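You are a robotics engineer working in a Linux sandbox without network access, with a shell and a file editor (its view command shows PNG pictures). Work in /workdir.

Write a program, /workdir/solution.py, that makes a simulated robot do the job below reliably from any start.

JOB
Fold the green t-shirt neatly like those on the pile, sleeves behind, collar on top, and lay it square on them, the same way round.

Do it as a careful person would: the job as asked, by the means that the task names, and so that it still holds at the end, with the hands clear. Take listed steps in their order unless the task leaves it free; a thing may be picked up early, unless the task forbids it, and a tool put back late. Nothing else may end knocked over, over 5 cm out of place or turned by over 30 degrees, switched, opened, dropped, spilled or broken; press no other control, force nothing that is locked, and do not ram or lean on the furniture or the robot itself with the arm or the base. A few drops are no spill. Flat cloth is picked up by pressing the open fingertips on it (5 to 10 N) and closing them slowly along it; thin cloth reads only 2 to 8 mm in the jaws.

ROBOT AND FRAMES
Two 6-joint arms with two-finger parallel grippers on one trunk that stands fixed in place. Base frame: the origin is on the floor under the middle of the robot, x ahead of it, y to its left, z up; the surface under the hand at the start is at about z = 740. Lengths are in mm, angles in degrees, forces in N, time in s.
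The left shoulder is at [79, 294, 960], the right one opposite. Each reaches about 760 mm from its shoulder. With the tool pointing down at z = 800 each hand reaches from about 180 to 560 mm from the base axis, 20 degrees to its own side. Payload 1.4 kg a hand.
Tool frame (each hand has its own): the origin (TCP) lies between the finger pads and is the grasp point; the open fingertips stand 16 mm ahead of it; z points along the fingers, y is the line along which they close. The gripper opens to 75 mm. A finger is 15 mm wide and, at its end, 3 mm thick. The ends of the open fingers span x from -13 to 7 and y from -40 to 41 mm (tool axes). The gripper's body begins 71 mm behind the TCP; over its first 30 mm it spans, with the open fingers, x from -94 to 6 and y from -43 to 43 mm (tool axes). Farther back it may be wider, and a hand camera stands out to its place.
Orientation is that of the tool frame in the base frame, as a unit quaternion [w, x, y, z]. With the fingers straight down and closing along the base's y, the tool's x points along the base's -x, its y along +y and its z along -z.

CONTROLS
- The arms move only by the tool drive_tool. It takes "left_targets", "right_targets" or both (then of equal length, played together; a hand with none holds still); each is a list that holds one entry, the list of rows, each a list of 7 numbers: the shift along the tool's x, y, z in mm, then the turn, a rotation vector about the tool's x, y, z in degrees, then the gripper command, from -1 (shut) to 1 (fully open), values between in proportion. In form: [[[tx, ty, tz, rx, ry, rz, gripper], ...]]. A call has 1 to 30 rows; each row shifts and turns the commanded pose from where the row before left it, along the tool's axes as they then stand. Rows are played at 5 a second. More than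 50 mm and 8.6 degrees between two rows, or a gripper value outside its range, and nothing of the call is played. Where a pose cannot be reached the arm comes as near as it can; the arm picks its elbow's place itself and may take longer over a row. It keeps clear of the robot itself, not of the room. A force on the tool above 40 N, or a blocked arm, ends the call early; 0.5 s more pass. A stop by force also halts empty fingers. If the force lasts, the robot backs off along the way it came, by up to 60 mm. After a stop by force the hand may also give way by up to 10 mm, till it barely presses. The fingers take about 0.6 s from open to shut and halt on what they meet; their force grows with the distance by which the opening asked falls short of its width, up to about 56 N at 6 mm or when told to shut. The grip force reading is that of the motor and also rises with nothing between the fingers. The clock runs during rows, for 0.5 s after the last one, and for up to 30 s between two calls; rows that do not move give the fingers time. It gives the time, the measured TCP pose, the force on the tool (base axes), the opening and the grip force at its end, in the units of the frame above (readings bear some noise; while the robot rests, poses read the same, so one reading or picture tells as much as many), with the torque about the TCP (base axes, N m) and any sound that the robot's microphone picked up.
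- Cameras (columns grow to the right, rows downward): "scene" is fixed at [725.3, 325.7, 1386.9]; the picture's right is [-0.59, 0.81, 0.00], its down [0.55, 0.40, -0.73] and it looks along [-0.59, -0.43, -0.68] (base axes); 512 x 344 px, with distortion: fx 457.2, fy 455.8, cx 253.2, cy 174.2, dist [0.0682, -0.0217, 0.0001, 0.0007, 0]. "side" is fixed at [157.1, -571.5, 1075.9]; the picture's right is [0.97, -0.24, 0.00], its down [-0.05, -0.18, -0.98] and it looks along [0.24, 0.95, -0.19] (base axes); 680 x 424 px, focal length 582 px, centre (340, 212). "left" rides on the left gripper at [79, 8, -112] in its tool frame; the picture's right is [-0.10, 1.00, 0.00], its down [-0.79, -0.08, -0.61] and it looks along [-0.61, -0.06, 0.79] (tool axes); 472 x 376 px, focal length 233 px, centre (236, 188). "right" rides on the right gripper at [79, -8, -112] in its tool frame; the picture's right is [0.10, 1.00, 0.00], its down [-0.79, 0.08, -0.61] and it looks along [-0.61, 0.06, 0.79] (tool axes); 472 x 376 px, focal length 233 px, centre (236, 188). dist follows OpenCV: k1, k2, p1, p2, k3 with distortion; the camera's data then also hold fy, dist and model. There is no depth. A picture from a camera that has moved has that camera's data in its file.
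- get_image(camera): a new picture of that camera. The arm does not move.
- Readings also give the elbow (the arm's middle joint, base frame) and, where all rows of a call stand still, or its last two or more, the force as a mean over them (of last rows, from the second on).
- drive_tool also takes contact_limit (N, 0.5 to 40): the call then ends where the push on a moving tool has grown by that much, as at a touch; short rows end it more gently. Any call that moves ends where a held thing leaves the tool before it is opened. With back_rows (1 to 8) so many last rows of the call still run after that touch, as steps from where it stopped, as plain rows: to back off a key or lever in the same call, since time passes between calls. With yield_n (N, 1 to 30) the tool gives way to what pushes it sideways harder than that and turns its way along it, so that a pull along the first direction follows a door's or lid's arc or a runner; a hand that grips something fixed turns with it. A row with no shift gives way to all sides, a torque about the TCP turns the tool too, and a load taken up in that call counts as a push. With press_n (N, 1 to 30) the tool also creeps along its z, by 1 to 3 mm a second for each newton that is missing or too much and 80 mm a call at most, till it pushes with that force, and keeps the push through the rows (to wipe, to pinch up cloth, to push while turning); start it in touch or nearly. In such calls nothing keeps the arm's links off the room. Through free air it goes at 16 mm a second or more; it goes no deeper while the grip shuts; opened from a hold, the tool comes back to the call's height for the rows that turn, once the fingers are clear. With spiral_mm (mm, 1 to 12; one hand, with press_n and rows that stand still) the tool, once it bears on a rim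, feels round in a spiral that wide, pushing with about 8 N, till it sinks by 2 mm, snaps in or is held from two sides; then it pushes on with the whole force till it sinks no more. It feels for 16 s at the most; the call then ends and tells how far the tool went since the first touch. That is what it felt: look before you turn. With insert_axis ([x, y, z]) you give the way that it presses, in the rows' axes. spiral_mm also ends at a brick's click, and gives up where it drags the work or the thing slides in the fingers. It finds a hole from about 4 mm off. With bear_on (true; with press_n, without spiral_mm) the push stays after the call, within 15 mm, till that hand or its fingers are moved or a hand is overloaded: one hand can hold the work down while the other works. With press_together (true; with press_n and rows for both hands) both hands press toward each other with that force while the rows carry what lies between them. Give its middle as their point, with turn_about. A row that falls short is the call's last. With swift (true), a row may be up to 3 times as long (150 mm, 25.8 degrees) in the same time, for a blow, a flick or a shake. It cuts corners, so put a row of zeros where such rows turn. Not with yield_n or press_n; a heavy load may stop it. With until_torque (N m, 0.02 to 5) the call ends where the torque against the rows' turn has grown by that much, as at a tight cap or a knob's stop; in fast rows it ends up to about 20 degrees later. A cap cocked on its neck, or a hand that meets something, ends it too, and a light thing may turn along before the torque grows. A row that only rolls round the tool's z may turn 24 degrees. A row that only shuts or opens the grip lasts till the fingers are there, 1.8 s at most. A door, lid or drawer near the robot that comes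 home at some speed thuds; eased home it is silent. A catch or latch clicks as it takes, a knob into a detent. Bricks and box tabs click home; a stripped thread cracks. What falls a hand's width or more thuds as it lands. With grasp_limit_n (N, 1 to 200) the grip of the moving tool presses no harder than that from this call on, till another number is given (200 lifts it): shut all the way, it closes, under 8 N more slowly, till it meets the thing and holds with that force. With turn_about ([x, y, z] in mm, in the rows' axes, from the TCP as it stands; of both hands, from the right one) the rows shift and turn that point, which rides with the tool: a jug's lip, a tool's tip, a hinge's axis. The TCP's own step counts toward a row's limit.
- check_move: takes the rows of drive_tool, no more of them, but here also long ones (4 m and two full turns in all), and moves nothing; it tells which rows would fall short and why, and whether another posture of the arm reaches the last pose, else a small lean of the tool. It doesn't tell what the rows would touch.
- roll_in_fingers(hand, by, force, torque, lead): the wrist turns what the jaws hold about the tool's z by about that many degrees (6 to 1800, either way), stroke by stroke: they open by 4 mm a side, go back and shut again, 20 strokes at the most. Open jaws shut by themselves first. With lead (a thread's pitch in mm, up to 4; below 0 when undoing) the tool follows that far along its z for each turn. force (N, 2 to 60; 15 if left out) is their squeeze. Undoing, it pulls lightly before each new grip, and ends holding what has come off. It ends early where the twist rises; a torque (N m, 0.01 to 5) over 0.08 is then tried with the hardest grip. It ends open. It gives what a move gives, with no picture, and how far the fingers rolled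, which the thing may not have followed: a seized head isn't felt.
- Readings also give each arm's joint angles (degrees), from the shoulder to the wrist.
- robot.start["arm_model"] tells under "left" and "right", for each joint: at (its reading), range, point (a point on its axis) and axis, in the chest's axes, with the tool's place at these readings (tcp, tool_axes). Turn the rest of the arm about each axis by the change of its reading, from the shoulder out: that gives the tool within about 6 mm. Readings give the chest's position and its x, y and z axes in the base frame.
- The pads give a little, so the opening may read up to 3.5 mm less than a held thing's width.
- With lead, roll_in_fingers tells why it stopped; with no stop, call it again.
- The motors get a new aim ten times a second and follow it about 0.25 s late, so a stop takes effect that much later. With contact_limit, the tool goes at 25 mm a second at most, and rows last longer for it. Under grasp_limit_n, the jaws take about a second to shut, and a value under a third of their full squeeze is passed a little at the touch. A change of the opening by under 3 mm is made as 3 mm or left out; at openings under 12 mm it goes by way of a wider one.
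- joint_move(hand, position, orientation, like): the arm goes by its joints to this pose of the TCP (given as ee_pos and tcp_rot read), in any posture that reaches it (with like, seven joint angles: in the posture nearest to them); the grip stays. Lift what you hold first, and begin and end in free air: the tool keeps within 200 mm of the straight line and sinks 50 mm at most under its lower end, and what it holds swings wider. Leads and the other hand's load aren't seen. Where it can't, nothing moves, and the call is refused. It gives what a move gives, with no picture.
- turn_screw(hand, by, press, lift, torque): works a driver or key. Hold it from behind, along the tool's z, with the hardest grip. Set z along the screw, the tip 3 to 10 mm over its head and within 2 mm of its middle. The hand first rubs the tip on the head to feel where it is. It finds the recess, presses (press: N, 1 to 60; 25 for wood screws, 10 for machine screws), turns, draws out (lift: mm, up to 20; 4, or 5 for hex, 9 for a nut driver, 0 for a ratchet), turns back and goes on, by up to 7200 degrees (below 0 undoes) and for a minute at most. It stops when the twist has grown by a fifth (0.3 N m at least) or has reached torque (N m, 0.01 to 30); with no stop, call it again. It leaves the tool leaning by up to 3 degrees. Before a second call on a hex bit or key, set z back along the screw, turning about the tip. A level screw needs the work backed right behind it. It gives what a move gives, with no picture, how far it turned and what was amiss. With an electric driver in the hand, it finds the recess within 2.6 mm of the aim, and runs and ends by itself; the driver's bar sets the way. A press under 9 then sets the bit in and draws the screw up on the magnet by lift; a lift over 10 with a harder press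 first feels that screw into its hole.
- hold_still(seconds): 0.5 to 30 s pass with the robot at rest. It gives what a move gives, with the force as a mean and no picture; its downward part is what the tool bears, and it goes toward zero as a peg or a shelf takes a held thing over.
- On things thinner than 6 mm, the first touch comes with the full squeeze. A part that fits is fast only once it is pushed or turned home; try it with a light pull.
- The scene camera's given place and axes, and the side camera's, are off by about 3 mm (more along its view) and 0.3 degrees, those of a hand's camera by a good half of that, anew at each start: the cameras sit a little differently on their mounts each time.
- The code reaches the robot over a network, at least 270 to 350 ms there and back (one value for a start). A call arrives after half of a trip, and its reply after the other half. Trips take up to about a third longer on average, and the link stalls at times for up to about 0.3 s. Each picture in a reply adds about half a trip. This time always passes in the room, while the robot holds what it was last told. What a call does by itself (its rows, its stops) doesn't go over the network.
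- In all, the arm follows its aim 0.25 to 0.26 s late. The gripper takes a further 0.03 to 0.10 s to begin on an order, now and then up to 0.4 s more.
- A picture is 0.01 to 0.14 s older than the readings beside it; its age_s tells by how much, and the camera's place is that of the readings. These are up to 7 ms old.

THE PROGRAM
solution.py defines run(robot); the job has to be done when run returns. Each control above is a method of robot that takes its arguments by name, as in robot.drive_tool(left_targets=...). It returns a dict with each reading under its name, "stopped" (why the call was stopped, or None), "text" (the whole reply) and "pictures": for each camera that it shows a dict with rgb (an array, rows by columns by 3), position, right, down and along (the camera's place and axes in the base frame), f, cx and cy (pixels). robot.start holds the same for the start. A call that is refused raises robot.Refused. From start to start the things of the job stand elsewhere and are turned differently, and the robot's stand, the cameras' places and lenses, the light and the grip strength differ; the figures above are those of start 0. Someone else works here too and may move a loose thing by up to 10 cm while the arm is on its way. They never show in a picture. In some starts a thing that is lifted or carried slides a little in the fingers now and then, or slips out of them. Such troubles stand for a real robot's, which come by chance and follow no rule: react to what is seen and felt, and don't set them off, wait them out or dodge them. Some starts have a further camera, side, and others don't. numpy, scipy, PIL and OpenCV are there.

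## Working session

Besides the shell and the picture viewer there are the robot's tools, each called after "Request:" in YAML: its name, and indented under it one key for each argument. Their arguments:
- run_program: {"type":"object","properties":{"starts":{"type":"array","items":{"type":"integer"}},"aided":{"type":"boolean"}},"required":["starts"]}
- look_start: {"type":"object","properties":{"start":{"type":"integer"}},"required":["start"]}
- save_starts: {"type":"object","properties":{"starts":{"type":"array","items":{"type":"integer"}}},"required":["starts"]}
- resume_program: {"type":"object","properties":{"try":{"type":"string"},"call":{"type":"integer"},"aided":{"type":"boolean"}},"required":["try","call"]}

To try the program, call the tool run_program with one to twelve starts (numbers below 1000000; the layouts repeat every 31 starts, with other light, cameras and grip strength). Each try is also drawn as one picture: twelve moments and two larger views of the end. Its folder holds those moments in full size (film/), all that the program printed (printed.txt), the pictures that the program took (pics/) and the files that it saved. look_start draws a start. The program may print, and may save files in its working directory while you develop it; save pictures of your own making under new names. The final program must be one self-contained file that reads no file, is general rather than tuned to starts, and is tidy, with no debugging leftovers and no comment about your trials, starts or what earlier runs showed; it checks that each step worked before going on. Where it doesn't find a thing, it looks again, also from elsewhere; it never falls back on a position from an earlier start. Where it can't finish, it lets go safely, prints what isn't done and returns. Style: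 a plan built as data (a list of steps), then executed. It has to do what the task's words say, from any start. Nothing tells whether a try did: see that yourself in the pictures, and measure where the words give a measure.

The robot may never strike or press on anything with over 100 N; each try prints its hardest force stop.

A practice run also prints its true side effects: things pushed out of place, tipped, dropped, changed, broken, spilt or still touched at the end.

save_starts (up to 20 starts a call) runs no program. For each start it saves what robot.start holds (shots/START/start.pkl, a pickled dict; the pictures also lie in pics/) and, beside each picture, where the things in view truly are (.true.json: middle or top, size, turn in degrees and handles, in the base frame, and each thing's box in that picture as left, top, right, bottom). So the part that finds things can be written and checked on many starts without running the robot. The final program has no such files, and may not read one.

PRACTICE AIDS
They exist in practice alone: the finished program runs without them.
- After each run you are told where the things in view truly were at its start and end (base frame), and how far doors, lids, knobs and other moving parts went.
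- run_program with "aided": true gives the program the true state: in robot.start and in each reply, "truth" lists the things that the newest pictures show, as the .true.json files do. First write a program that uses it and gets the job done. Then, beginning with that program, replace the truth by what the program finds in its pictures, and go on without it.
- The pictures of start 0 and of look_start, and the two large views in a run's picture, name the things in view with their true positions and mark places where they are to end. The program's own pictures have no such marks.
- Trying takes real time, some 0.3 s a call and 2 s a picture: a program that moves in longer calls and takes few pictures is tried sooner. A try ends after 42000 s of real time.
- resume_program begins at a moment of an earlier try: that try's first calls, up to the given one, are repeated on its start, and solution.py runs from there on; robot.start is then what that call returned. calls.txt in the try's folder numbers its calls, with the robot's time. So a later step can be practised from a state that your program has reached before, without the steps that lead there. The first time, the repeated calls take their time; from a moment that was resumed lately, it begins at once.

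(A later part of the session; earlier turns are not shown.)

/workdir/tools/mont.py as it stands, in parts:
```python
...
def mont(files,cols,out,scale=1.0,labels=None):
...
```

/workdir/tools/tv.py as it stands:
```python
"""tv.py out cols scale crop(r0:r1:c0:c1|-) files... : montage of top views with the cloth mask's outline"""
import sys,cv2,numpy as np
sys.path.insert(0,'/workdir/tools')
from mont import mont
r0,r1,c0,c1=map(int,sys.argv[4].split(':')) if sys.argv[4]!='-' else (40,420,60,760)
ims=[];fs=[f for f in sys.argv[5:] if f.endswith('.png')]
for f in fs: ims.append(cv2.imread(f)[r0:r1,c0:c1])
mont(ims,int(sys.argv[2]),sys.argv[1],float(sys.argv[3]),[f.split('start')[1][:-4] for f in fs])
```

```bash
cd /workdir; cat src/c_eyes.py; for s in 543 553; do echo "=========== $s"; sed -n '/== fold_sides/,$p' runs/036_start$s/log.txt | cut -c1-230; done
```

```text
# ---------------------------------------------------------------- pictures

# Outline of the open left gripper in its own camera, as slopes of the rays; the right one is its mirror image.
OWN_FINGERS = (np.array([(172, 160), (178, 178), (177, 300), (238, 298), (240, 270), (308, 265), (297, 150),
                         (322, 175), (395, 225), (432, 275), (385, 340), (385, 400), (115, 400), (115, 335),
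                         (66, 275), (110, 230), (152, 192)]) - [236., 188.]) / 233.4


class View:
    """One picture, with its camera's data and its colours measured against the table's wood."""

    def __init__(self, name, pic, wood):
        self.name, self.rgb = name, np.asarray(pic["rgb"])[..., :3]
        self.f = np.array([pic["f"], pic.get("fy", pic["f"])], float)
        self.centre = np.array([pic["cx"], pic["cy"]], float) - .5
        self.dist = np.asarray(pic.get("dist", np.zeros(5)), float)
        u, _, vt = np.linalg.svd(np.array([pic["right"], pic["down"], pic["along"]], float).T)
        self.told = self.pose = (np.array(pic["position"], float), u @ vt)
        a, b, light = self.chroma()
        woody = (a > .1) & (b < -.2) & (light > 50)
        if name not in wood and woody.sum() > 3000:
            wood[name] = (float(np.median(a[woody])), float(np.median(b[woody])))
        self.wood = wood.get(name, (.25, -.35))

    def chroma(self):
        im = cv2.GaussianBlur(self.rgb.astype(np.float32), (0, 0), .7) + 4
        return np.log(im[..., 0] / im[..., 1]), np.log(im[..., 2] / im[..., 1]), im[..., 1]

    def unblocked(self):
        m = np.zeros(self.rgb.shape[:2], np.uint8)
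        if self.name in HANDS:
            cv2.fillPoly(m, [np.int32(OWN_FINGERS * [SIGN[self.name], 1] * self.f + self.centre)], 1)
            m = cv2.dilate(m, np.ones((15, 15), np.uint8))
        return m == 0

    def classes(self):
        """Masks of wood, green cloth and yellow print."""
        a, b, light = self.chroma()
        a, b, free = a - self.wood[0], b - self.wood[1], self.unblocked()
        yellow = (b < -.22) & (a > -.22) & (light > 40) & free
        wood = (a > -.17) & (b - .7 * a < .2) & (light > 20) & ~yellow & free
        green = (a <= -.17) & (b + 1.1 * a < -.1) & (b < .24) & (light > 14) & ~yellow & free
        return wood, green, yellow

    def rays(self, uv):
        """Unit rays in the camera's frame."""
        if len(uv) == 0:
            return np.zeros((0, 3))
        K = np.array([[self.f[0], 0, self.centre[0]], [0, self.f[1], self.centre[1]], [0, 0, 1]])
        xy = cv2.undistortPoints(np.asarray(uv, float).reshape(-1, 1, 2), K, self.dist)[:, 0]
        d = np.c_[xy, np.ones(len(xy))]
        return d / np.linalg.norm(d, axis=1, keepdims=True)

    def project(self, points):
        d = (points - self.pose[0].astype(points.dtype)) @ self.pose[1].astype(points.dtype)
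        z = np.maximum(d[..., 2], 1)
        x, y = d[..., 0] / z, d[..., 1] / z
        r = np.minimum(x * x + y * y, 1.5)
        k1, k2, p1, p2, k3 = map(float, self.dist)
        x, y = x * k + 2 * p1 * x * y + p2 * (r + 2 * x * x), y * k + p1 * (r + 2 * y * y) + 2 * p2 * x * y
        uv = np.stack([x * float(self.f[0]) + float(self.centre[0]), y * float(self.f[1]) + float(self.centre[1])], -1)
        uv[(d[..., 2] < 20) | (r >= 1.5) & bool(self.dist.any())] = -99
        return uv

    def table_edges(self):
        """Rays to points on the rim of the wood, and to points one pixel outside them."""
        wood, green, yellow = self.classes()
        wood = cv2.morphologyEx(np.uint8(wood), cv2.MORPH_OPEN, np.ones((5, 5), np.uint8))
        n, label, stats, _ = cv2.connectedComponentsWithStats(wood)
        wood = np.isin(label, [i for i in range(1, n) if stats[i, 4] > 1500])
        green = cv2.morphologyEx(np.uint8(green), cv2.MORPH_OPEN, np.ones((4, 4), np.uint8))
        bad = cv2.dilate(green | np.uint8(~self.unblocked()), np.ones((9, 9), np.uint8)) > 0
        bad[:5] = bad[-5:] = bad[:, :5] = bad[:, -5:] = True
        P, N = [np.zeros((0, 2))], [np.zeros((0, 2))]
        for c in cv2.findContours(np.uint8(wood), cv2.RETR_EXTERNAL, cv2.CHAIN_APPROX_NONE)[0]:
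            c = c[:, 0]
            ahead, behind = np.roll(c, -6, 0), np.roll(c, 6, 0)
            span = np.linalg.norm(ahead - behind, axis=1)
            k = (np.linalg.norm(ahead + behind - 2 * c, axis=1) < 2.5) & (span > 8) & ~bad[c[:, 1], c[:, 0]]
            k &= np.arange(len(c)) % 6 == 0
            P.append(c[k])
            N.append((ahead - behind)[k][:, ::-1] * [-1, 1] / span[k, None])
        P, N, steps = np.vstack(P), np.vstack(N), np.arange(-4, 4.01, .25)
        im = cv2.GaussianBlur(self.rgb.astype(np.float32), (0, 0), .7)
        warm = im[..., 0] - im[..., 2] * np.exp(self.wood[0] - self.wood[1] - .46)
        across = P[:, None] + N[:, None] * steps[:, None]
        profile = sum(ndi.map_coordinates(warm, (across + N[:, None, ::-1] * [j, -j]).T[::-1], order=1).T
                      for j in (-2, 0, 2))
        fall = np.clip(-np.gradient(profile, axis=1), 0, None)
        fall = np.clip(fall - .5 * fall.max(1, keepdims=True, initial=0), 0, None) + 1e-9
        P = P + N * ((fall * steps).sum(1) / fall.sum(1))[:, None]
        return self.rays(P), self.rays(P + N)


class Rig:
    """The hidden errors of arms and cameras, found by fitting the table's four edges in many pictures."""

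    # near, far, right and left edge and turn of the table; per arm six joints and the camera's mount; scene camera
    PRIOR = np.r_[np.zeros(5), np.tile([0, -.1, 0, 0, 0, 0, 0, 0, 0, 0, 0, 0], 2), np.zeros(6)]
    SPREAD = np.r_[99, 99, 99, 99, .3, np.tile([.25, .5, .6, 2, 2, 4, 1, 1, 1, .12, .12, .12], 2), 2, 2, 2, .2, .2, .2]

    def __init__(self, start):
        self.x, self.wood, self.mount = self.PRIOR.copy(), {}, {}
        for h in HANDS:
            c, A = View(h, start["pictures"][h], self.wood).told
            R = quat(start[h + "_tcp_rot"])
            self.mount[h] = (R.T @ (c - start[h + "_ee_pos"]), R.T @ A)

    @property
    def table(self):
        return self.x[:4]

    def offsets(self, hand):
        return self.x[5:11] if hand == "left" else self.x[17:23]

    def true_joints(self, hand, q):
        return q + self.offsets(hand) + sag(hand, q)

    def read_joints(self, hand, q):
        q = q - self.offsets(hand)
        return q - sag(hand, q)

    def view(self, name, pic):
        v = View(name, pic, self.wood)
        if name in HANDS:
            R = v.told[1] @ self.mount[name][1].T
            q = ik(name, v.told[0] - R @ self.mount[name][0], R)[0]
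            v.joints = q + sag(name, q)
        v.own = {"left": np.r_[5:17], "right": np.r_[17:29]}.get(name, np.r_[29:35])
        v.pose = self.camera(v, self.x[v.own])
        return v

    def camera(self, v, z):
        if v.name not in HANDS:
            return v.told[0] + z[:3], turn(z[3:], np.linalg.norm(z[3:])) @ v.told[1]
        p, R = fk(v.name, v.joints + z[:6])
        place, axes = self.mount[v.name]
        return p + R @ (place + z[6:9]), R @ turn(z[9:], np.linalg.norm(z[9:])) @ axes

    @staticmethod
    def outside(pose, rays, table):
        """By what angle each ray passes outside each of the table's four edges."""
        Z = turn(UP, table[4])
        at = np.array([[table[0] - 500, 0, 0], [table[1] - 500, 0, 0], [0, table[2], 0], [0, table[3], 0]]) @ Z.T
        along = np.array([Z[:, 1], -Z[:, 1], -Z[:, 0], Z[:, 0]])
        n = np.cross(along, at + [500, 0, TABLE_Z] - pose[0])
        return rays @ pose[1].T @ (n / np.linalg.norm(n, axis=1, keepdims=True)).T

    @staticmethod
    def on_table(pose, rays):
        d = rays @ pose[1].T
        return pose[0][:2] + d[:, :2] * ((TABLE_Z - pose[0][2]) / np.minimum(d[:, 2], -1e-3))[:, None]

    def fit(self, views):
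        """Returns the share of rim points that the fit explains."""
        seen = [(v, *v.table_edges()) for v in views]
        seen = [s for s in seen if len(s[1]) > 5]
        if len(seen) < 6:
            return 0.
        at = np.vstack([self.on_table(v.told, d) for v, d, _ in seen])
        out = np.vstack([self.on_table(v.told, e) for v, _, e in seen]) - at
        out /= np.linalg.norm(out, axis=1, keepdims=True) + 1e-9
        x = self.PRIOR.copy()
        for k, (axis, sign) in enumerate(((0, -1), (0, 1), (1, -1), (1, 1))):
            beyond = ((at - [500, 0])[:, axis] * sign > 200) & (np.abs(at).max(1) < 1200)
            side = at[(out[:, axis] * sign > .8) & beyond, axis]
            if len(side) < 10:
                return 0.
            x[k] = side[np.argmax((np.abs(side[:, None] - side) < 30).sum(1))]
        prior = x.copy()
        for scale in (30, 20, 15, 10, 7, 5, 3, 2, 1.5, 1, 1, .7, .7, .7):
            H, g, misses = np.diag(self.SPREAD ** -2.), (x - prior) / self.SPREAD ** 2, []
            for v, d, e in seen:
                used = np.r_[0:5, v.own]
                z = x[used]
                pose = self.camera(v, z[5:])
                r = v.f[0] * self.outside(pose, d, z)
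                facing = v.f[0] * self.outside(pose, e, z) - r
                miss = np.abs(r) + 1e3 * (facing < .5 * np.abs(facing).max())
                spot = self.on_table(pose, d)
                passing = spot + (pose[0][:2] - spot) * (STAND[1] - TABLE_Z) / (pose[0][2] - TABLE_Z)
                hidden = (passing[:, 0] < STAND[0] + 8) & (np.abs(passing[:, 1]) < STAND[2] + 20)
                rows, edge = np.arange(len(d)), miss.argmin(1)
                miss, r = miss[rows, edge], r[rows, edge]
                w = (1 + (miss / scale) ** 2) ** -2 / max(scale, 1) ** 2 * np.where(hidden, .01, 1)
                J = np.array([v.f[0] * self.outside(self.camera(v, z[5:] + dz[5:]), d, z + dz)[rows, edge] - r
                              for dz in np.eye(len(z)) * 1e-3]).T * 1e3
                H[np.ix_(used, used)] += J.T @ (J * w[:, None])
                g[used] += J.T @ (w * r)
                misses.append(miss[~hidden])
            x -= np.linalg.solve(H, g)
        self.x = x
        for v in views:
            v.pose = self.camera(v, x[v.own])
        return float(np.mean(np.concatenate(misses) < 1.))


class TopView:
    """Several pictures laid together on a level plane; rows run toward the robot, columns to its right."""

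    CELL, X0, Y0, SHAPE = 2., 960., 760., (430, 830)

    def __init__(self, views, table, z=TABLE_Z + 3):
        rows, cols = np.indices(self.SHAPE, dtype=np.float32)
        grid = np.stack([self.X0 - self.CELL * rows, self.Y0 - self.CELL * cols, np.full_like(rows, z)], -1)
        X, Y = grid[..., 0], grid[..., 1]
        self.table = (X > table[0] - 10) & (X < table[1]) & (Y > table[2] - 30) & (Y < table[3] + 10)
        votes = np.zeros(self.SHAPE + (3,), np.float32)
        for v in views:
            inner = cv2.distanceTransform(np.pad(np.uint8(v.unblocked()), 1), cv2.DIST_L2, 3)[1:-1, 1:-1]
            layers = np.dstack([*v.classes(), np.minimum(inner / 10, 1)]).astype(np.float32)
            layers = cv2.remap(layers, v.project(grid), None, cv2.INTER_LINEAR)
            ray = grid - np.float32(v.pose[0])
            far = np.linalg.norm(ray, axis=-1)
            weight = layers[..., 3] * (np.abs(ray[..., 2]) / far) ** 6 * (2.2 * v.f[0] / far) ** 2
            votes += np.float32(weight[..., None] * layers[..., :3])
        wood, cloth = votes[..., 0], votes[..., 1] + votes[..., 2]
        self.seen = wood + cloth > .02
        mask = np.uint8((cloth > 1.3 * wood) & (cloth > .01) & self.table)
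        mask = cv2.morphologyEx(mask, cv2.MORPH_CLOSE, disc(3))
        self.cloth = cv2.morphologyEx(np.uint8(ndi.binary_fill_holes(mask)), cv2.MORPH_OPEN, disc(2)) > 0
        self.print = (votes[..., 2] > .4 * (wood + cloth)) & ndi.binary_erosion(self.cloth, iterations=3)

    def covers(self, eye, height):
        """What the cloth may hide if it stands this high, seen by an eye at a place and a height over the plane."""
        maps = [cv2.getRotationMatrix2D(tuple(self.cell(eye[:2])), 0, eye[2] / max(eye[2] - dz, 30))
                for dz in np.linspace(0, height, 5)]
        return np.any([cv2.warpAffine(np.uint8(self.cloth), M, self.SHAPE[::-1]) for M in maps], axis=0)

    @classmethod
    def cell(cls, xy):
        """Column and row of points."""
        xy = np.asarray(xy, float)
        return np.stack([cls.Y0 - xy[..., 1], cls.X0 - xy[..., 0]], -1) / cls.CELL

    @classmethod
    def place(cls, cells):
        cells = np.asarray(cells, float)
        return np.stack([cls.X0 - cls.CELL * cells[..., 1], cls.Y0 - cls.CELL * cells[..., 0]], -1)


def disc(radius):
    return cv2.getStructuringElement(cv2.MORPH_ELLIPSE, (2 * radius + 1, 2 * radius + 1))
=========== 543
== fold_sides
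pile [443, -218] -10 L346 W275 neck2 fill0.97
c161 233s r2 n5     
c162 235s r1 n6     
shirt [372, 251] -20.7 n1 sides [226.0, 194.0] back [96.0, 100.0, 95.0] front [228.0, 259.0, 241.0, 255.0, 233.0]
c164 237s r1 n1     
c165 238s r1 n3      | l [257, 144, 862] l13 e[6, -1, 2] F[1, 0, 2] g59.5
c167 240s r6 n3      | l [255, 143, 773] l14 e[4, -2, 2] F[0, 0, 2] g59.5
c168 243s r61 n11      | l [251, 147, 762] l14 e[3, -1, 6] F[-1, 0, 6] g4.8
pinched [('left', [247, 147], -21, [0, 1], 4.8)]
c169 246s r38 n7      | l [254, 157, 768] l34 e[3, 1, -1] F[1, -1, 1] g4.6
c170 248s r37 n8      | r [484, 62, 865] l32 e[-4, 7, 6] F[-12, -11, -4] g74.9
c171 250s r30 n3      | r [491, 64, 782] l30 e[3, 8, 13] F[5, 3, 1] g74.9
c172 253s r63 n11      | r [496, 63, 763] l32 e[9, 13, 17] F[6, 8, 3] g7.9
pinched [('right', [496, 53], -21, [8, 7], 7.9)]
c173 255s r54 n6      | l [289, 181, 945] l23 e[-3, -2, -5] F[-1, 0, -3] g4.6 | r [522, 61, 953] l33 e[-2, 1, 4] F[-6, -4, -2] g7.7
c174 256s r21 n1      | l [288, 183, 949] l22 e[5, -4, -1] F[8, -2, 1] g4.6 | r [526, 54, 928] l32 e[-7, 2, -20] F[12, 10, 2] g7.7
c175 257s r22 n1      | l [283, 187, 947] l22 e[9, -5, -3] F[7, -3, 0] g4.6 | r [529, 56, 941] l34 e[-13, 8, -7] F[-10, -5, -4] g7.7
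# span 286
c176 262s r88 n19      | l [286, -200, 1262] l78 e[12, 3, -13] F[6, -5, 6] g4.3 | r [520, -337, 1269] l84 e[-1, 8, -4] F[0, 0, 2] g7.4
c179 267s r59 n14      | l [327, 33, 1078] l57 e[4, -2, -8] F[9, -2, 3] g4.3 | r [585, -41, 1088] l55 e[-2, -4, 2] F[1, 0, 2] g7.2
c182 272s r69 n13      | l [268, -295, 820] l51 e[4, 1, 13] F[-7, 12, 3] g4.3 | r [532, -353, 816] l33 e[3, 6, 6] F[0, 1, 2] g7.2
c185 275s r38 n5      | l [263, -290, 862] l50 e[-1, 6, -15] F[-1, 2, -3] g30.5 | r [528, -356, 872] l32 e[-1, 4, -9] F[-1, 2, -3] g30.0
c186 278s r12 n9      | r [299, -465, 1030] l10 e[6, 2, -3] F[3, -2, 0] g74.4
c188 280s r1 n4     
c190 283s r1 n7      | l [444, 94, 1116] l30 e[2, 1, 3] F[1, 1, 1] g74.6 | r [370, -529, 1086] l27 e[-1, -4, -6] F[1, -2, 0] g74.4
c193 285s r1 n3     
c196 288s r1 n3     
c199 291s r1 n3     
pile [449, -209] -8 L367 W301 neck-21 fill0.97
shirt [366, -201] -11.9 n1 sides [150.0, 146.0] back [88.0, 100.0, 79.0] front [137.0, 262.0, 242.0, 259.0, 235.0]
c202 295s r2 n5     
c203 298s r2 n11      | l [465, 64, 922] l9 e[0, 5, 6] F[-14, 6, -3] g74.6
c204 300s r1 n3      | l [468, 59, 825] l10 e[3, 1, 9] F[2, -1, 1] g74.6
c206 302s r1 n3      | l [462, 62, 904] l9 e[-3, 4, -12] F[0, 0, -3] g74.6
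c207 305s r2 n11      | l [371, 398, 1091] l17 e[2, -1, -1] F[5, 2, 5] g74.6 | r [366, -390, 1082] l14 e[5, 8, -5] F[4, -2, 3] g74.4
c208 308s r2 n10      | r [394, -469, 923] l0 e[0, 0, 7] F[-3, 1, 0] g74.4
c209 309s r1 n3      | r [397, -470, 822] l0 e[3, -1, 6] F[1, -1, 2] g74.4
c211 311s r1 n3      | r [392, -468, 905] l1 e[-2, 2, -11] F[-1, 0, -3] g74.4
c212 314s r2 n10      | l [371, 398, 1090] l17 e[1, -1, -1] F[3, 1, 3] g74.6 | r [364, -397, 1081] l13 e[3, 1, -6] F[2, 0, 0] g74.4
CHECKPOINT 8 call 212 wall 2037
# stack [449, -209] -8 L367 W301 neck-21 fill0.97
== return_pile
pile [449, -209] -8 L367 W301 neck-21 fill0.97
c213 316s r1 n1     
c214 319s r2 n11      | l [485, -2, 889] l45 e[1, 3, 5] F[-2, 2, 0] g74.6
c215 321s r1 n5      | l [488, -7, 762] l45 e[4, 1, 7] F[-6, 2, 3] g74.6
c216 324s r42 n12      | l [444, -193, 770] l46 e[13, 9, 15] F[-4, 8, 5] g74.4
c217 325s r24 n1      | l [435, -176, 759] l46 e[0, -4, -3] F[10, -10, -2] g74.4
c218 327s r30 n4      | l [431, -176, 866] l47 e[-4, 0, -17] F[4, -4, -3] g74.6
c219 328s r1 n4     
c221 331s r1 n4     
c223 334s r2 n11      | l [443, 88, 1111] l30 e[2, -6, -2] F[3, 0, 2] g74.6 | r [369, -528, 1087] l27 e[-1, -3, -5] F[-1, 1, -2] g74.4
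c226 337s r1 n3     
c229 339s r1 n3     
c232 342s r1 n3     
pile [433, -337] -3 L366 W300 neck-16 fill0.97
c235 345s r1 n2     
c236 348s r2 n11      | r [458, -140, 889] l15 e[-1, -2, 2] F[-11, -7, -3] g74.4
c237 350s r1 n5      | r [463, -137, 764] l20 e[4, 3, 5] F[-1, -1, 2] g74.4
c238 353s r36 n10 ['stopped in row 10 (right hand): the force on the tool passed its limit at 40 N (the readings are from after the stop); the command']     | r [393, -337, 759] l20 e[10, 17, 1] F[-4, -2, 1] g74.4
# return_pile Trouble a move was stopped: stopped in row 10 (right hand): the force on the tool passed its limit at 40 N (the readings are from after the stop); the commanded pose is now the measured one
c239 355s r20 n3      | r [392, -339, 862] l16 e[-1, -1, -7] F[-1, 0, -4] g74.4
c240 358s r14 n11      | l [368, 399, 1093] l17 e[-1, 0, 2] F[0, 0, -1] g74.6 | r [365, -398, 1077] l14 e[4, -1, -11] F[-2, 3, -6] g74.4
c241 359s r1 n1     
c242 361s r1 n3      | r [394, -253, 920] l1 e[3, 1, 4] F[3, 0, 2] g74.4
c243 362s r1 n3      | r [396, -252, 819] l1 e[5, 2, 3] F[2, 1, 3] g74.4
c245 364s r1 n3      | r [389, -253, 908] l0 e[-2, 1, -8] F[-1, 1, -4] g74.4
c246 366s r1 n3      | l [368, 399, 1093] l17 e[-1, 0, 2] F[0, 0, 1] g74.6 | r [362, -396, 1082] l14 e[1, 2, -6] F[-3, 2, -4] g74.4
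# home [-15, 89] -16
wall 2228
=========== 553
== fold_sides
pile [507, -189] -12 L347 W275 neck0 fill0.98
c184 258s r2 n5     
c185 260s r1 n6     
shirt [371, 281] -20.9 n1 sides [217.0, 159.0] back [101.0, 105.0, 99.0] front [228.0, 261.0, 242.0, 250.0, 231.0]
c187 262s r1 n1     
c188 263s r1 n3      | l [251, 180, 863] l13 e[6, 1, 2] F[2, 0, 1] g60.2
c190 265s r5 n3      | l [248, 178, 775] l14 e[3, 0, 4] F[0, 0, 3] g60.2
c191 268s r38 n11      | l [244, 179, 762] l14 e[2, 0, 6] F[0, 1, 4] g3.5
pinched [('left', [241, 180], -21, [-1, 1], 3.5)]
c192 271s r40 n9      | l [248, 193, 765] l52 e[2, 1, 0] F[-3, -2, 4] g3.2
c193 273s r47 n8      | r [474, 89, 861] l40 e[0, 1, 4] F[-10, -11, -1] g74.9
c194 275s r28 n3      | r [480, 91, 775] l39 e[4, 0, 7] F[-7, -10, 2] g74.9
c195 278s r78 n11      | r [480, 96, 754] l40 e[8, 6, 10] F[2, 2, 2] g7.0
pinched [('right', [485, 87], -21, [5, 6], 7.0)]
c196 280s r49 n6      | l [291, 217, 943] l36 e[-3, -3, -5] F[-2, -2, -2] g3.2 | r [515, 97, 923] l45 e[-2, 3, -23] F[-6, -6, -3] g7.0
c197 281s r20 n1      | l [290, 222, 946] l36 e[4, -2, -2] F[8, 0, -1] g3.2 | r [523, 94, 936] l46 e[-4, 3, -10] F[-8, -8, -4] g7.0
c198 282s r18 n1      | l [283, 226, 946] l35 e[8, -3, -2] F[6, -2, 0] g3.2 | r [526, 94, 941] l46 e[-11, 8, -5] F[-2, 1, 1] g7.0
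c199 283s r17 n1      | l [279, 230, 945] l35 e[13, -4, -3] F[10, -2, 1] g3.5 | r [528, 98, 938] l45 e[-19, 17, -8] F[-14, -7, -4] g7.0
# span 291
c200 288s r68 n17      | l [344, -164, 1259] l73 e[15, 7, -14] F[-2, 8, -12] g3.2 | r [582, -291, 1259] l81 e[-2, 13, -11] F[-1, 2, 0] g7.0
c203 292s r46 n11      | l [392, 67, 1077] l47 e[5, -1, -8] F[8, -2, 2] g3.2 | r [650, -9, 1070] l66 e[-4, 0, -10] F[-12, -6, -5] g7.0
c206 297s r57 n13      | l [334, -256, 815] l50 e[11, 4, 11] F[-8, 12, 3] g3.2 | r [591, -323, 814] l40 e[2, 8, 8] F[4, 1, 1] g7.0
c209 299s r38 n5      | l [325, -255, 855] l49 e[2, 5, -19] F[-1, 2, -1] g30.1 | r [591, -326, 867] l39 e[2, 5, -9] F[-1, 1, -3] g30.1
c210 302s r8 n9      | r [289, -468, 1026] l7 e[3, -1, -1] F[3, -3, 2] g74.6
c212 304s r1 n4     
c214 307s r1 n6      | l [445, 92, 1116] l30 e[4, 1, 1] F[3, -1, 1] g74.6 | r [365, -532, 1077] l24 e[1, -4, -5] F[-1, -3, 1] g74.6
c217 310s r1 n3     
c220 312s r1 n3     
c223 315s r1 n3     
pile [520, -181] -11 L369 W303 neck-17 fill0.96
shirt [442, -171] -12.9 n1 sides [149.0, 152.0] back [92.0, 108.0, 95.0] front [182.0, 253.0, 236.0, 252.0, 234.0]
c226 320s r2 n5     
c227 322s r2 n10      | r [451, -440, 921] l0 e[1, -3, 5] F[5, -1, 2] g74.6
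c228 324s r1 n3      | r [454, -439, 822] l0 e[4, -1, 6] F[1, 0, 1] g74.6
c230 326s r1 n3      | r [447, -436, 907] l0 e[-3, 1, -9] F[-6, 1, -2] g74.6
c231 329s r2 n10      | l [369, 397, 1091] l16 e[-2, 1, -3] F[3, 2, 3] g74.6 | r [361, -403, 1077] l13 e[6, 0, -5] F[1, 1, -3] g74.6
CHECKPOINT 8 call 231 wall 2033
# stack [520, -181] -11 L369 W303 neck-17 fill0.96
== return_pile
pile [520, -181] -11 L369 W303 neck-17 fill0.96
c232 330s r1 n1     
c233 333s r2 n11      | l [525, 33, 880] l45 e[-2, 4, 0] F[-15, 3, -2] g74.6
c234 335s r1 n5      | l [530, 28, 762] l45 e[4, 1, 6] F[0, 1, 1] g74.6
c235 337s r21 n6      | l [515, -68, 762] l45 e[9, 10, 6] F[-11, 9, 3] g74.6
c236 338s r23 n1      | l [515, -59, 762] l46 e[2, -9, 0] F[14, -8, -2] g74.6
c237 340s r35 n4      | l [514, -57, 872] l48 e[2, 1, -7] F[12, -5, -1] g74.6
c238 342s r2 n4     
c240 344s r1 n4     
c242 347s r2 n11      | l [441, 88, 1108] l29 e[0, -3, -7] F[3, -1, 1] g74.6 | r [365, -532, 1077] l24 e[1, -4, -6] F[2, -5, 3] g74.6
c245 350s r1 n3     
c248 352s r1 n3     
c251 355s r1 n3     
pile [518, -221] -9 L369 W300 neck-17 fill0.97
pile [518, -221] -9 L369 W300 neck-17 fill0.97
# see_home Again the pile stands off its place
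c254 359s r2 n5     
c255 361s r1 n4     
c257 363s r1 n4     
c259 366s r1 n5     
c262 368s r1 n3     
c265 371s r1 n3     
c268 373s r1 n3     
c271 376s r1 n5     
c274 379s r1 n5     
c277 381s r1 n3     
pile [516, -221] -10 L369 W301 neck-12 fill0.97
# see_home Again the pile stands off its place
c280 384s r1 n4     
c281 386s r1 n4     
c283 388s r1 n4     
c285 390s r1 n5     
c288 393s r1 n3     
c291 396s r1 n3     
c294 398s r1 n3     
c297 401s r1 n5     
c300 404s r1 n5     
c303 406s r1 n3     
pile [517, -221] -10 L368 W300 neck-13 fill0.97
# see_home Again the pile stands off its place
c306 412s r2 n4     
c307 413s r1 n1     
c308 416s r2 n10      | r [451, -480, 919] l0 e[-2, -1, 3] F[-6, 1, -1] g74.6
c309 417s r1 n3      | r [456, -484, 823] l1 e[4, -5, 7] F[2, 0, 2] g74.6
c311 419s r1 n3      | r [452, -481, 907] l0 e[0, -2, -9] F[-3, 2, -3] g74.6
c312 422s r2 n10      | l [376, 395, 1091] l17 e[5, -2, -3] F[3, 2, 2] g74.6 | r [362, -402, 1080] l13 e[7, 1, -2] F[2, 0, 0] g74.6
# home [75, 411] -9
wall 2182
```

```bash
cd /workdir; cat tools/mont.py; python3 - <<'E'
import sys; sys.path.insert(0,'tools')
from mont import mont
import glob,os
fs=[];lb=[]
for s in (541,543,546,550,551,553,554):
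    for n in ('a_L','a_R','a_T','b_T'):
        f=f'runs/036_start{s}/insp_{n}.png'
        if os.path.exists(f): fs.append(f); lb.append(f'{s} {n}')
print(lb)
mont(fs,4,'v/m.png',1.0,lb)
E
python3 tools/tv.py v/t.png 4 2 130:370:370:610 runs/036_start{541,543,546,550,551,553,554}/top0*_fold_sides.png
```

```text
import sys,cv2,numpy as np
def mont(files,cols,out,scale=1.0,labels=None):
    ims=[cv2.imread(f) if isinstance(f,str) else f for f in files]
    ims=[cv2.resize(i,None,fx=scale,fy=scale,interpolation=cv2.INTER_AREA if scale<1 else cv2.INTER_CUBIC) for i in ims]
    h=max(i.shape[0] for i in ims);w=max(i.shape[1] for i in ims)
    rows=(len(ims)+cols-1)//cols
    M=np.zeros((rows*h,cols*w,3),np.uint8)
    for k,i in enumerate(ims):
        if i.ndim==2: i=cv2.cvtColor(i,cv2.COLOR_GRAY2BGR)
        i=i.copy()
        l=labels[k] if labels else (files[k].split('/')[-1][:-4] if isinstance(files[k],str) else str(k))
        cv2.putText(i,l,(3,14),0,0.5,(0,0,0),3);cv2.putText(i,l,(3,14),0,0.5,(0,255,255),1)
        M[k//cols*h:k//cols*h+i.shape[0],k%cols*w:k%cols*w+i.shape[1]]=i
    cv2.imwrite(out,M)
if __name__=='__main__':
    mont(sys.argv[4:],int(sys.argv[2]),sys.argv[1],float(sys.argv[3]))
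['541 a_L', '541 a_R', '543 a_L', '543 a_R', '546 a_L', '546 a_R', '550 a_R', '551 a_L', '551 a_R', '553 a_R', '554 a_R']
```

View /workdir/v/t.png

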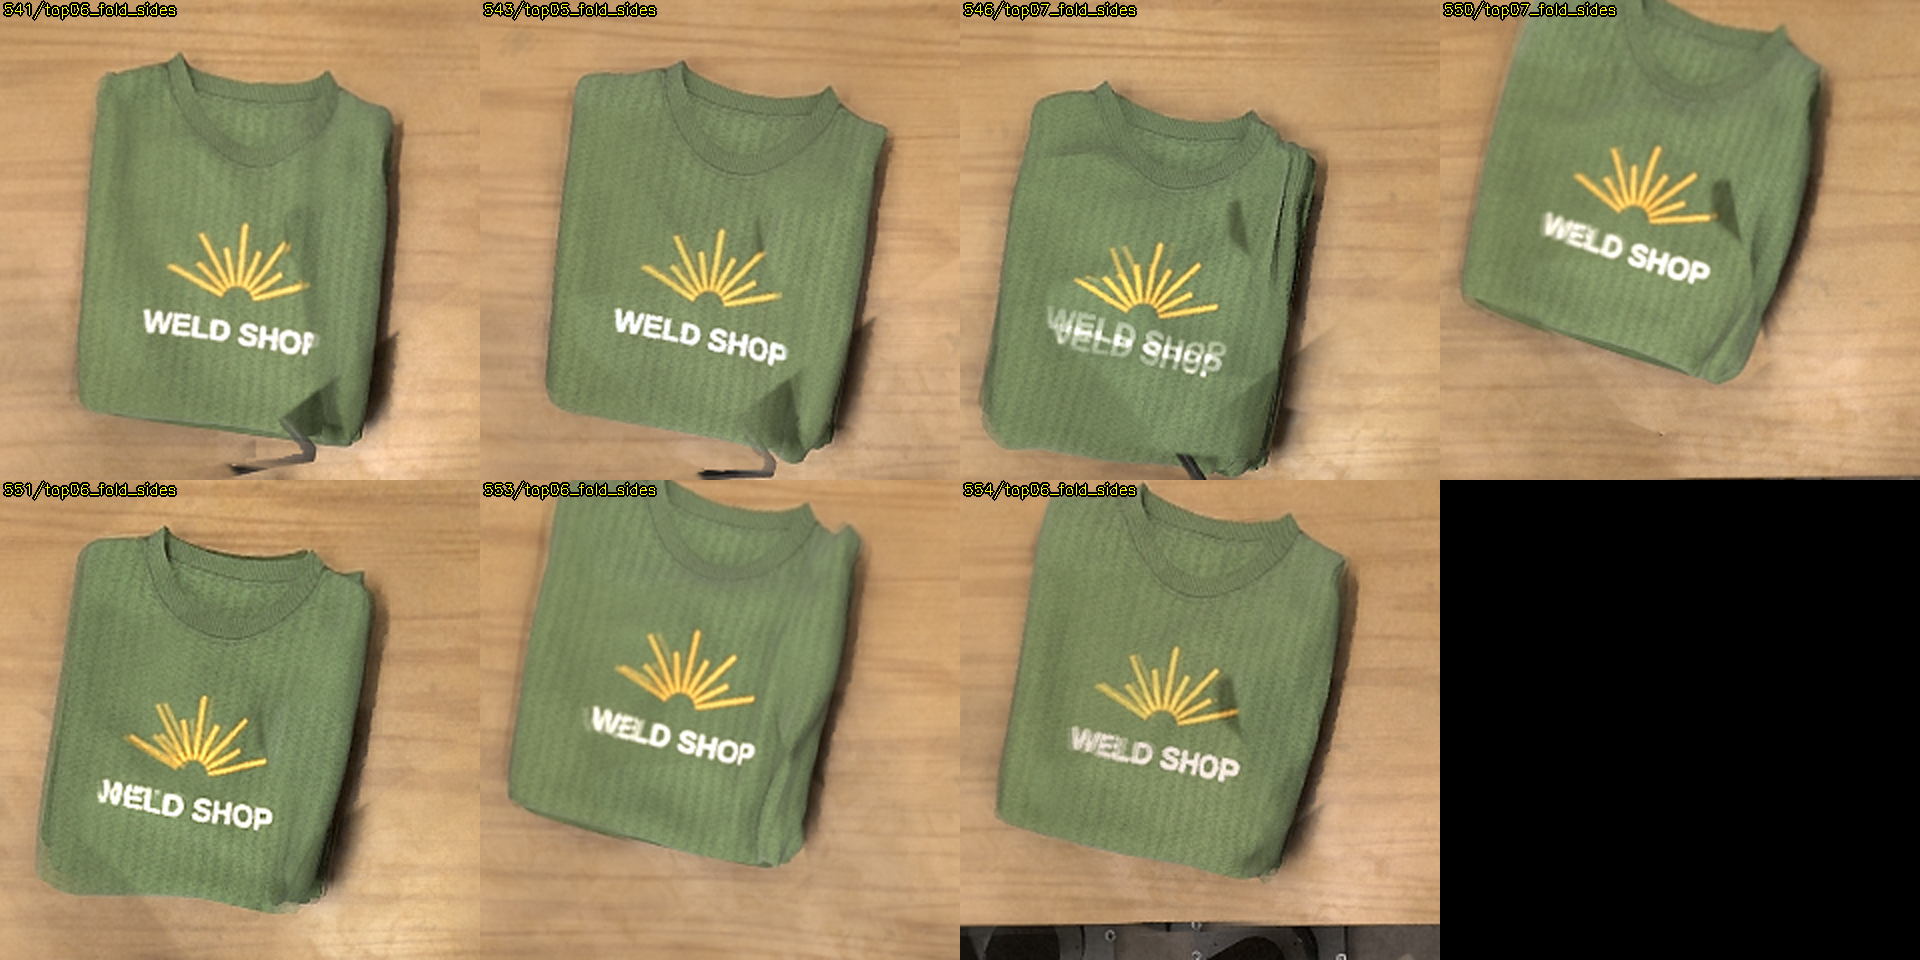

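View /workdir/v/m.png

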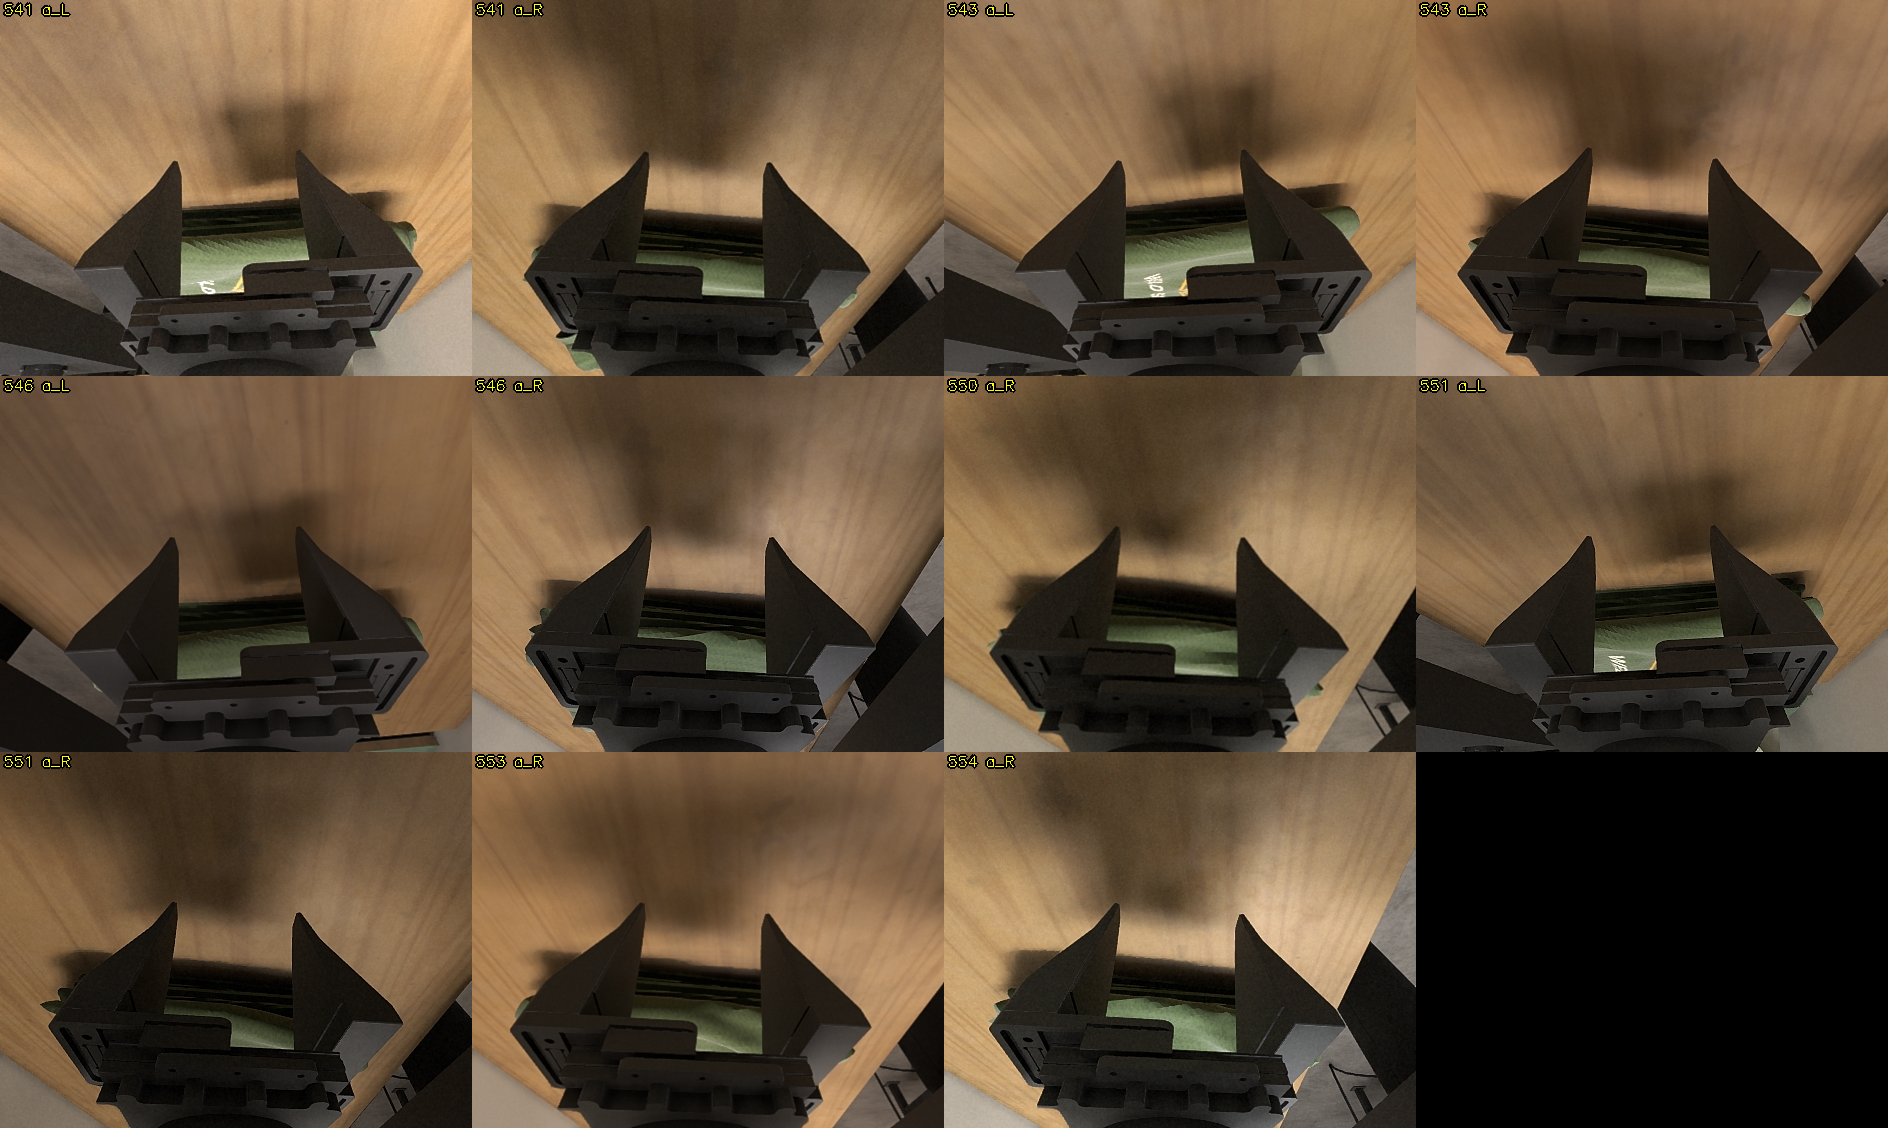

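```bash
cd /workdir; ls runs/036_start541/film; python3 -c "
import cv2,glob
for f in sorted(glob.glob('runs/036_start541/film/*')): print(f, cv2.imread(f).shape if f.endswith('png') else '')
print(cv2.imread('runs/036_start541/film.png').shape)"; for s in 541 543 546 550 551 553 554; do echo "== $s"; grep -E "^pinched|^# span|^shirt|^# staging|^# stack" runs/036_start$s/log.txt | tail -12 | cut -c1-220; done
```

```text
00_0s.png
01_21s.png
02_55s.png
03_79s.png
04_103s.png
05_143s.png
06_180s.png
07_244s.png
08_289s.png
09_334s.png
10_462s.png
11_494s.png
runs/036_start541/film/00_0s.png (400, 640, 3)
runs/036_start541/film/01_21s.png (400, 640, 3)
runs/036_start541/film/02_55s.png (400, 640, 3)
runs/036_start541/film/03_79s.png (400, 640, 3)
runs/036_start541/film/04_103s.png (400, 640, 3)
runs/036_start541/film/05_143s.png (400, 640, 3)
runs/036_start541/film/06_180s.png (400, 640, 3)
runs/036_start541/film/07_244s.png (400, 640, 3)
runs/036_start541/film/08_289s.png (400, 640, 3)
runs/036_start541/film/09_334s.png (400, 640, 3)
runs/036_start541/film/10_462s.png (400, 640, 3)
runs/036_start541/film/11_494s.png (400, 640, 3)
(1000, 1280, 3)
== 541
shirt [450, 53] -84.7 n2 sides [237.0, 234.0] back [419.0, 418.0, 409.0] front [168.0, 180.0, 173.0, 180.0, 186.0]
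pinched [('right', [239, 120], 0, [1, 1], 3.1)]
pinched [('left', [643, 157], 5, [6, -2], 6.8)]
# span 447
shirt [385, 280] -21.2 n1 sides [243.0, 249.0] back [95.0, 92.0, 87.0] front [232.0, 270.0, 251.0, 266.0, 243.0]
# staging [450, -210] -10.0
shirt [384, 280] -21.2 n1 sides [244.0, 251.0] back [93.0, 92.0, 87.0] front [234.0, 270.0, 250.0, 266.0, 244.0]
pinched [('left', [261, 176], -21, [1, -2], 5.3)]
pinched [('right', [512, 79], -16, [6, 2], 7.0)]
# span 286
shirt [370, -210] -8.3 n1 sides [146.0, 146.0] back [95.0, 99.0, 84.0] front [65.0, 253.0, 248.0, 252.0, 238.0]
# stack [454, -214] -5 L371 W295 neck-2 fill0.96
== 543
shirt [438, 6] -85.3 n2 sides [216.0, 234.0] back [413.0, 413.0, 409.0] front [169.0, 159.0, 160.0, 166.0, 170.0]
pinched [('right', [249, 77], 5, [-2, 5], 4.3)]
pinched [('left', [634, 108], 5, [4, 1], 3.6)]
# span 413
shirt [372, 250] -20.7 n1 sides [228.0, 194.0] back [97.0, 100.0, 95.0] front [227.0, 259.0, 241.0, 257.0, 233.0]
# staging [440, -210] -10.0
shirt [372, 251] -20.7 n1 sides [226.0, 194.0] back [96.0, 100.0, 95.0] front [228.0, 259.0, 241.0, 255.0, 233.0]
pinched [('left', [247, 147], -21, [0, 1], 4.8)]
pinched [('right', [496, 53], -21, [8, 7], 7.9)]
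# span 286
shirt [366, -201] -11.9 n1 sides [150.0, 146.0] back [88.0, 100.0, 79.0] front [137.0, 262.0, 242.0, 259.0, 235.0]
# stack [449, -209] -8 L367 W301 neck-21 fill0.97
== 546
shirt [438, -4] -87.7 n2 sides [209.0, 240.0] back [417.0, 416.0, 412.0] front [232.0, 257.0, 218.0, 222.0, 209.0]
pinched [('right', [257, 75], 2, [-1, 4], 4.4)]
pinched [('left', [638, 90], 2, [3, -1], 2.7)]
# span 408
shirt [373, 293] -20.5 n1 sides [223.0, 245.0] back [101.0, 98.0, 85.0] front [229.0, 246.0, 245.0, 252.0, 240.0]
# staging [440, -160] -10.0
shirt [373, 293] -20.5 n1 sides [223.0, 244.0] back [101.0, 97.0, 86.0] front [229.0, 246.0, 245.0, 252.0, 240.0]
pinched [('left', [244, 191], -21, [-2, 1], 2.9)]
pinched [('right', [489, 99], -16, [8, 1], 4.6)]
# span 295
shirt [358, -154] -12.8 n1 sides [152.0, 139.0] back [97.0, 121.0, 0.0] front [123.0, 242.0, 227.0, 238.0, 0.0]
# stack [422, -169] -9 L370 W288 neck0 fill0.96
== 550
shirt [467, 25] -81.8 n2 sides [231.0, 212.0] back [417.0, 421.0, 419.0] front [222.0, 234.0, 216.0, 207.0, 202.0]
pinched [('right', [257, 81], 8, [-1, 1], 3.6)]
pinched [('left', [633, 136], 8, [9, 0], 3.0)]
# span 441
shirt [380, 330] -23.1 n1 sides [240.0, 235.0] back [98.0, 95.0, 90.0] front [235.0, 258.0, 256.0, 254.0, 233.0]
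# staging [510, -180] -10.0
shirt [380, 330] -23.1 n1 sides [240.0, 235.0] back [98.0, 95.0, 90.0] front [235.0, 258.0, 256.0, 254.0, 235.0]
pinched [('left', [250, 232], -23, [-1, 0], 6.3)]
pinched [('right', [492, 129], -3, [10, 7], 5.1)]
# span 285
shirt [449, -164] -17.3 n1 sides [148.0, 149.0] back [87.0, 99.0, 89.0] front [176.0, 251.0, 243.0, 251.0, 233.0]
# stack [532, -184] -14 L363 W310 neck-26 fill0.96
== 551
shirt [436, 65] -88.5 n3 sides [233.0, 241.0] back [410.0, 398.0, 403.0] front [219.0, 227.0, 195.0, 193.0, 183.0]
pinched [('right', [234, 146], -9, [-2, 1], 3.6)]
pinched [('left', [641, 157], 1, [5, -2], 3.0)]
# span 434
shirt [373, 304] -22.6 n1 sides [232.0, 248.0] back [83.0, 88.0, 85.0] front [254.0, 261.0, 251.0, 255.0, 243.0]
# staging [480, -180] -10.0
shirt [373, 304] -22.5 n1 sides [230.0, 247.0] back [83.0, 88.0, 85.0] front [254.0, 259.0, 253.0, 255.0, 243.0]
pinched [('left', [257, 199], -23, [0, 2], 5.0)]
pinched [('right', [515, 92], -8, [6, 14], 6.3)]
# span 297
shirt [377, -165] -9.4 n1 sides [151.0, 131.0] back [74.0, 93.0, 0.0] front [242.0, 265.0, 252.0, 260.0, 0.0]
# stack [464, -183] -9 L366 W293 neck-6 fill0.96
== 553
shirt [432, -2] -85.4 n2 sides [205.0, 242.0] back [418.0, 416.0, 409.0] front [221.0, 221.0, 199.0, 193.0, 190.0]
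pinched [('right', [256, 71], 5, [0, 0], 3.5)]
pinched [('left', [631, 101], 5, [5, -1], 3.5)]
# span 403
shirt [371, 281] -20.9 n1 sides [217.0, 159.0] back [101.0, 103.0, 99.0] front [228.0, 261.0, 240.0, 251.0, 231.0]
# staging [490, -190] -10.0
shirt [371, 281] -20.9 n1 sides [217.0, 159.0] back [101.0, 105.0, 99.0] front [228.0, 261.0, 242.0, 250.0, 231.0]
pinched [('left', [241, 180], -21, [-1, 1], 3.5)]
pinched [('right', [485, 87], -21, [5, 6], 7.0)]
# span 291
shirt [442, -171] -12.9 n1 sides [149.0, 152.0] back [92.0, 108.0, 95.0] front [182.0, 253.0, 236.0, 252.0, 234.0]
# stack [520, -181] -11 L369 W303 neck-17 fill0.96
== 554
shirt [459, 25] -86.5 n2 sides [227.0, 223.0] back [404.0, 407.0, 411.0] front [216.0, 226.0, 207.0, 195.0, 191.0]
pinched [('right', [261, 99], 3, [-2, 1], 3.4)]
pinched [('left', [643, 122], 3, [4, -1], 3.4)]
# span 421
shirt [400, 290] -21.7 n1 sides [239.0, 247.0] back [94.0, 97.0, 93.0] front [228.0, 251.0, 242.0, 251.0, 238.0]
# staging [490, -190] -10.0
shirt [400, 290] -21.7 n1 sides [239.0, 247.0] back [94.0, 97.0, 92.0] front [228.0, 251.0, 242.0, 251.0, 236.0]
pinched [('left', [276, 188], -22, [0, 0], 7.3)]
pinched [('right', [525, 89], -7, [9, 12], 6.5)]
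# span 290
shirt [425, -173] -10.8 n1 sides [146.0, 144.0] back [89.0, 103.0, 85.0] front [232.0, 251.0, 242.0, 249.0, 238.0]
# stack [504, -191] -11 L367 W304 neck-9 fill0.95
```

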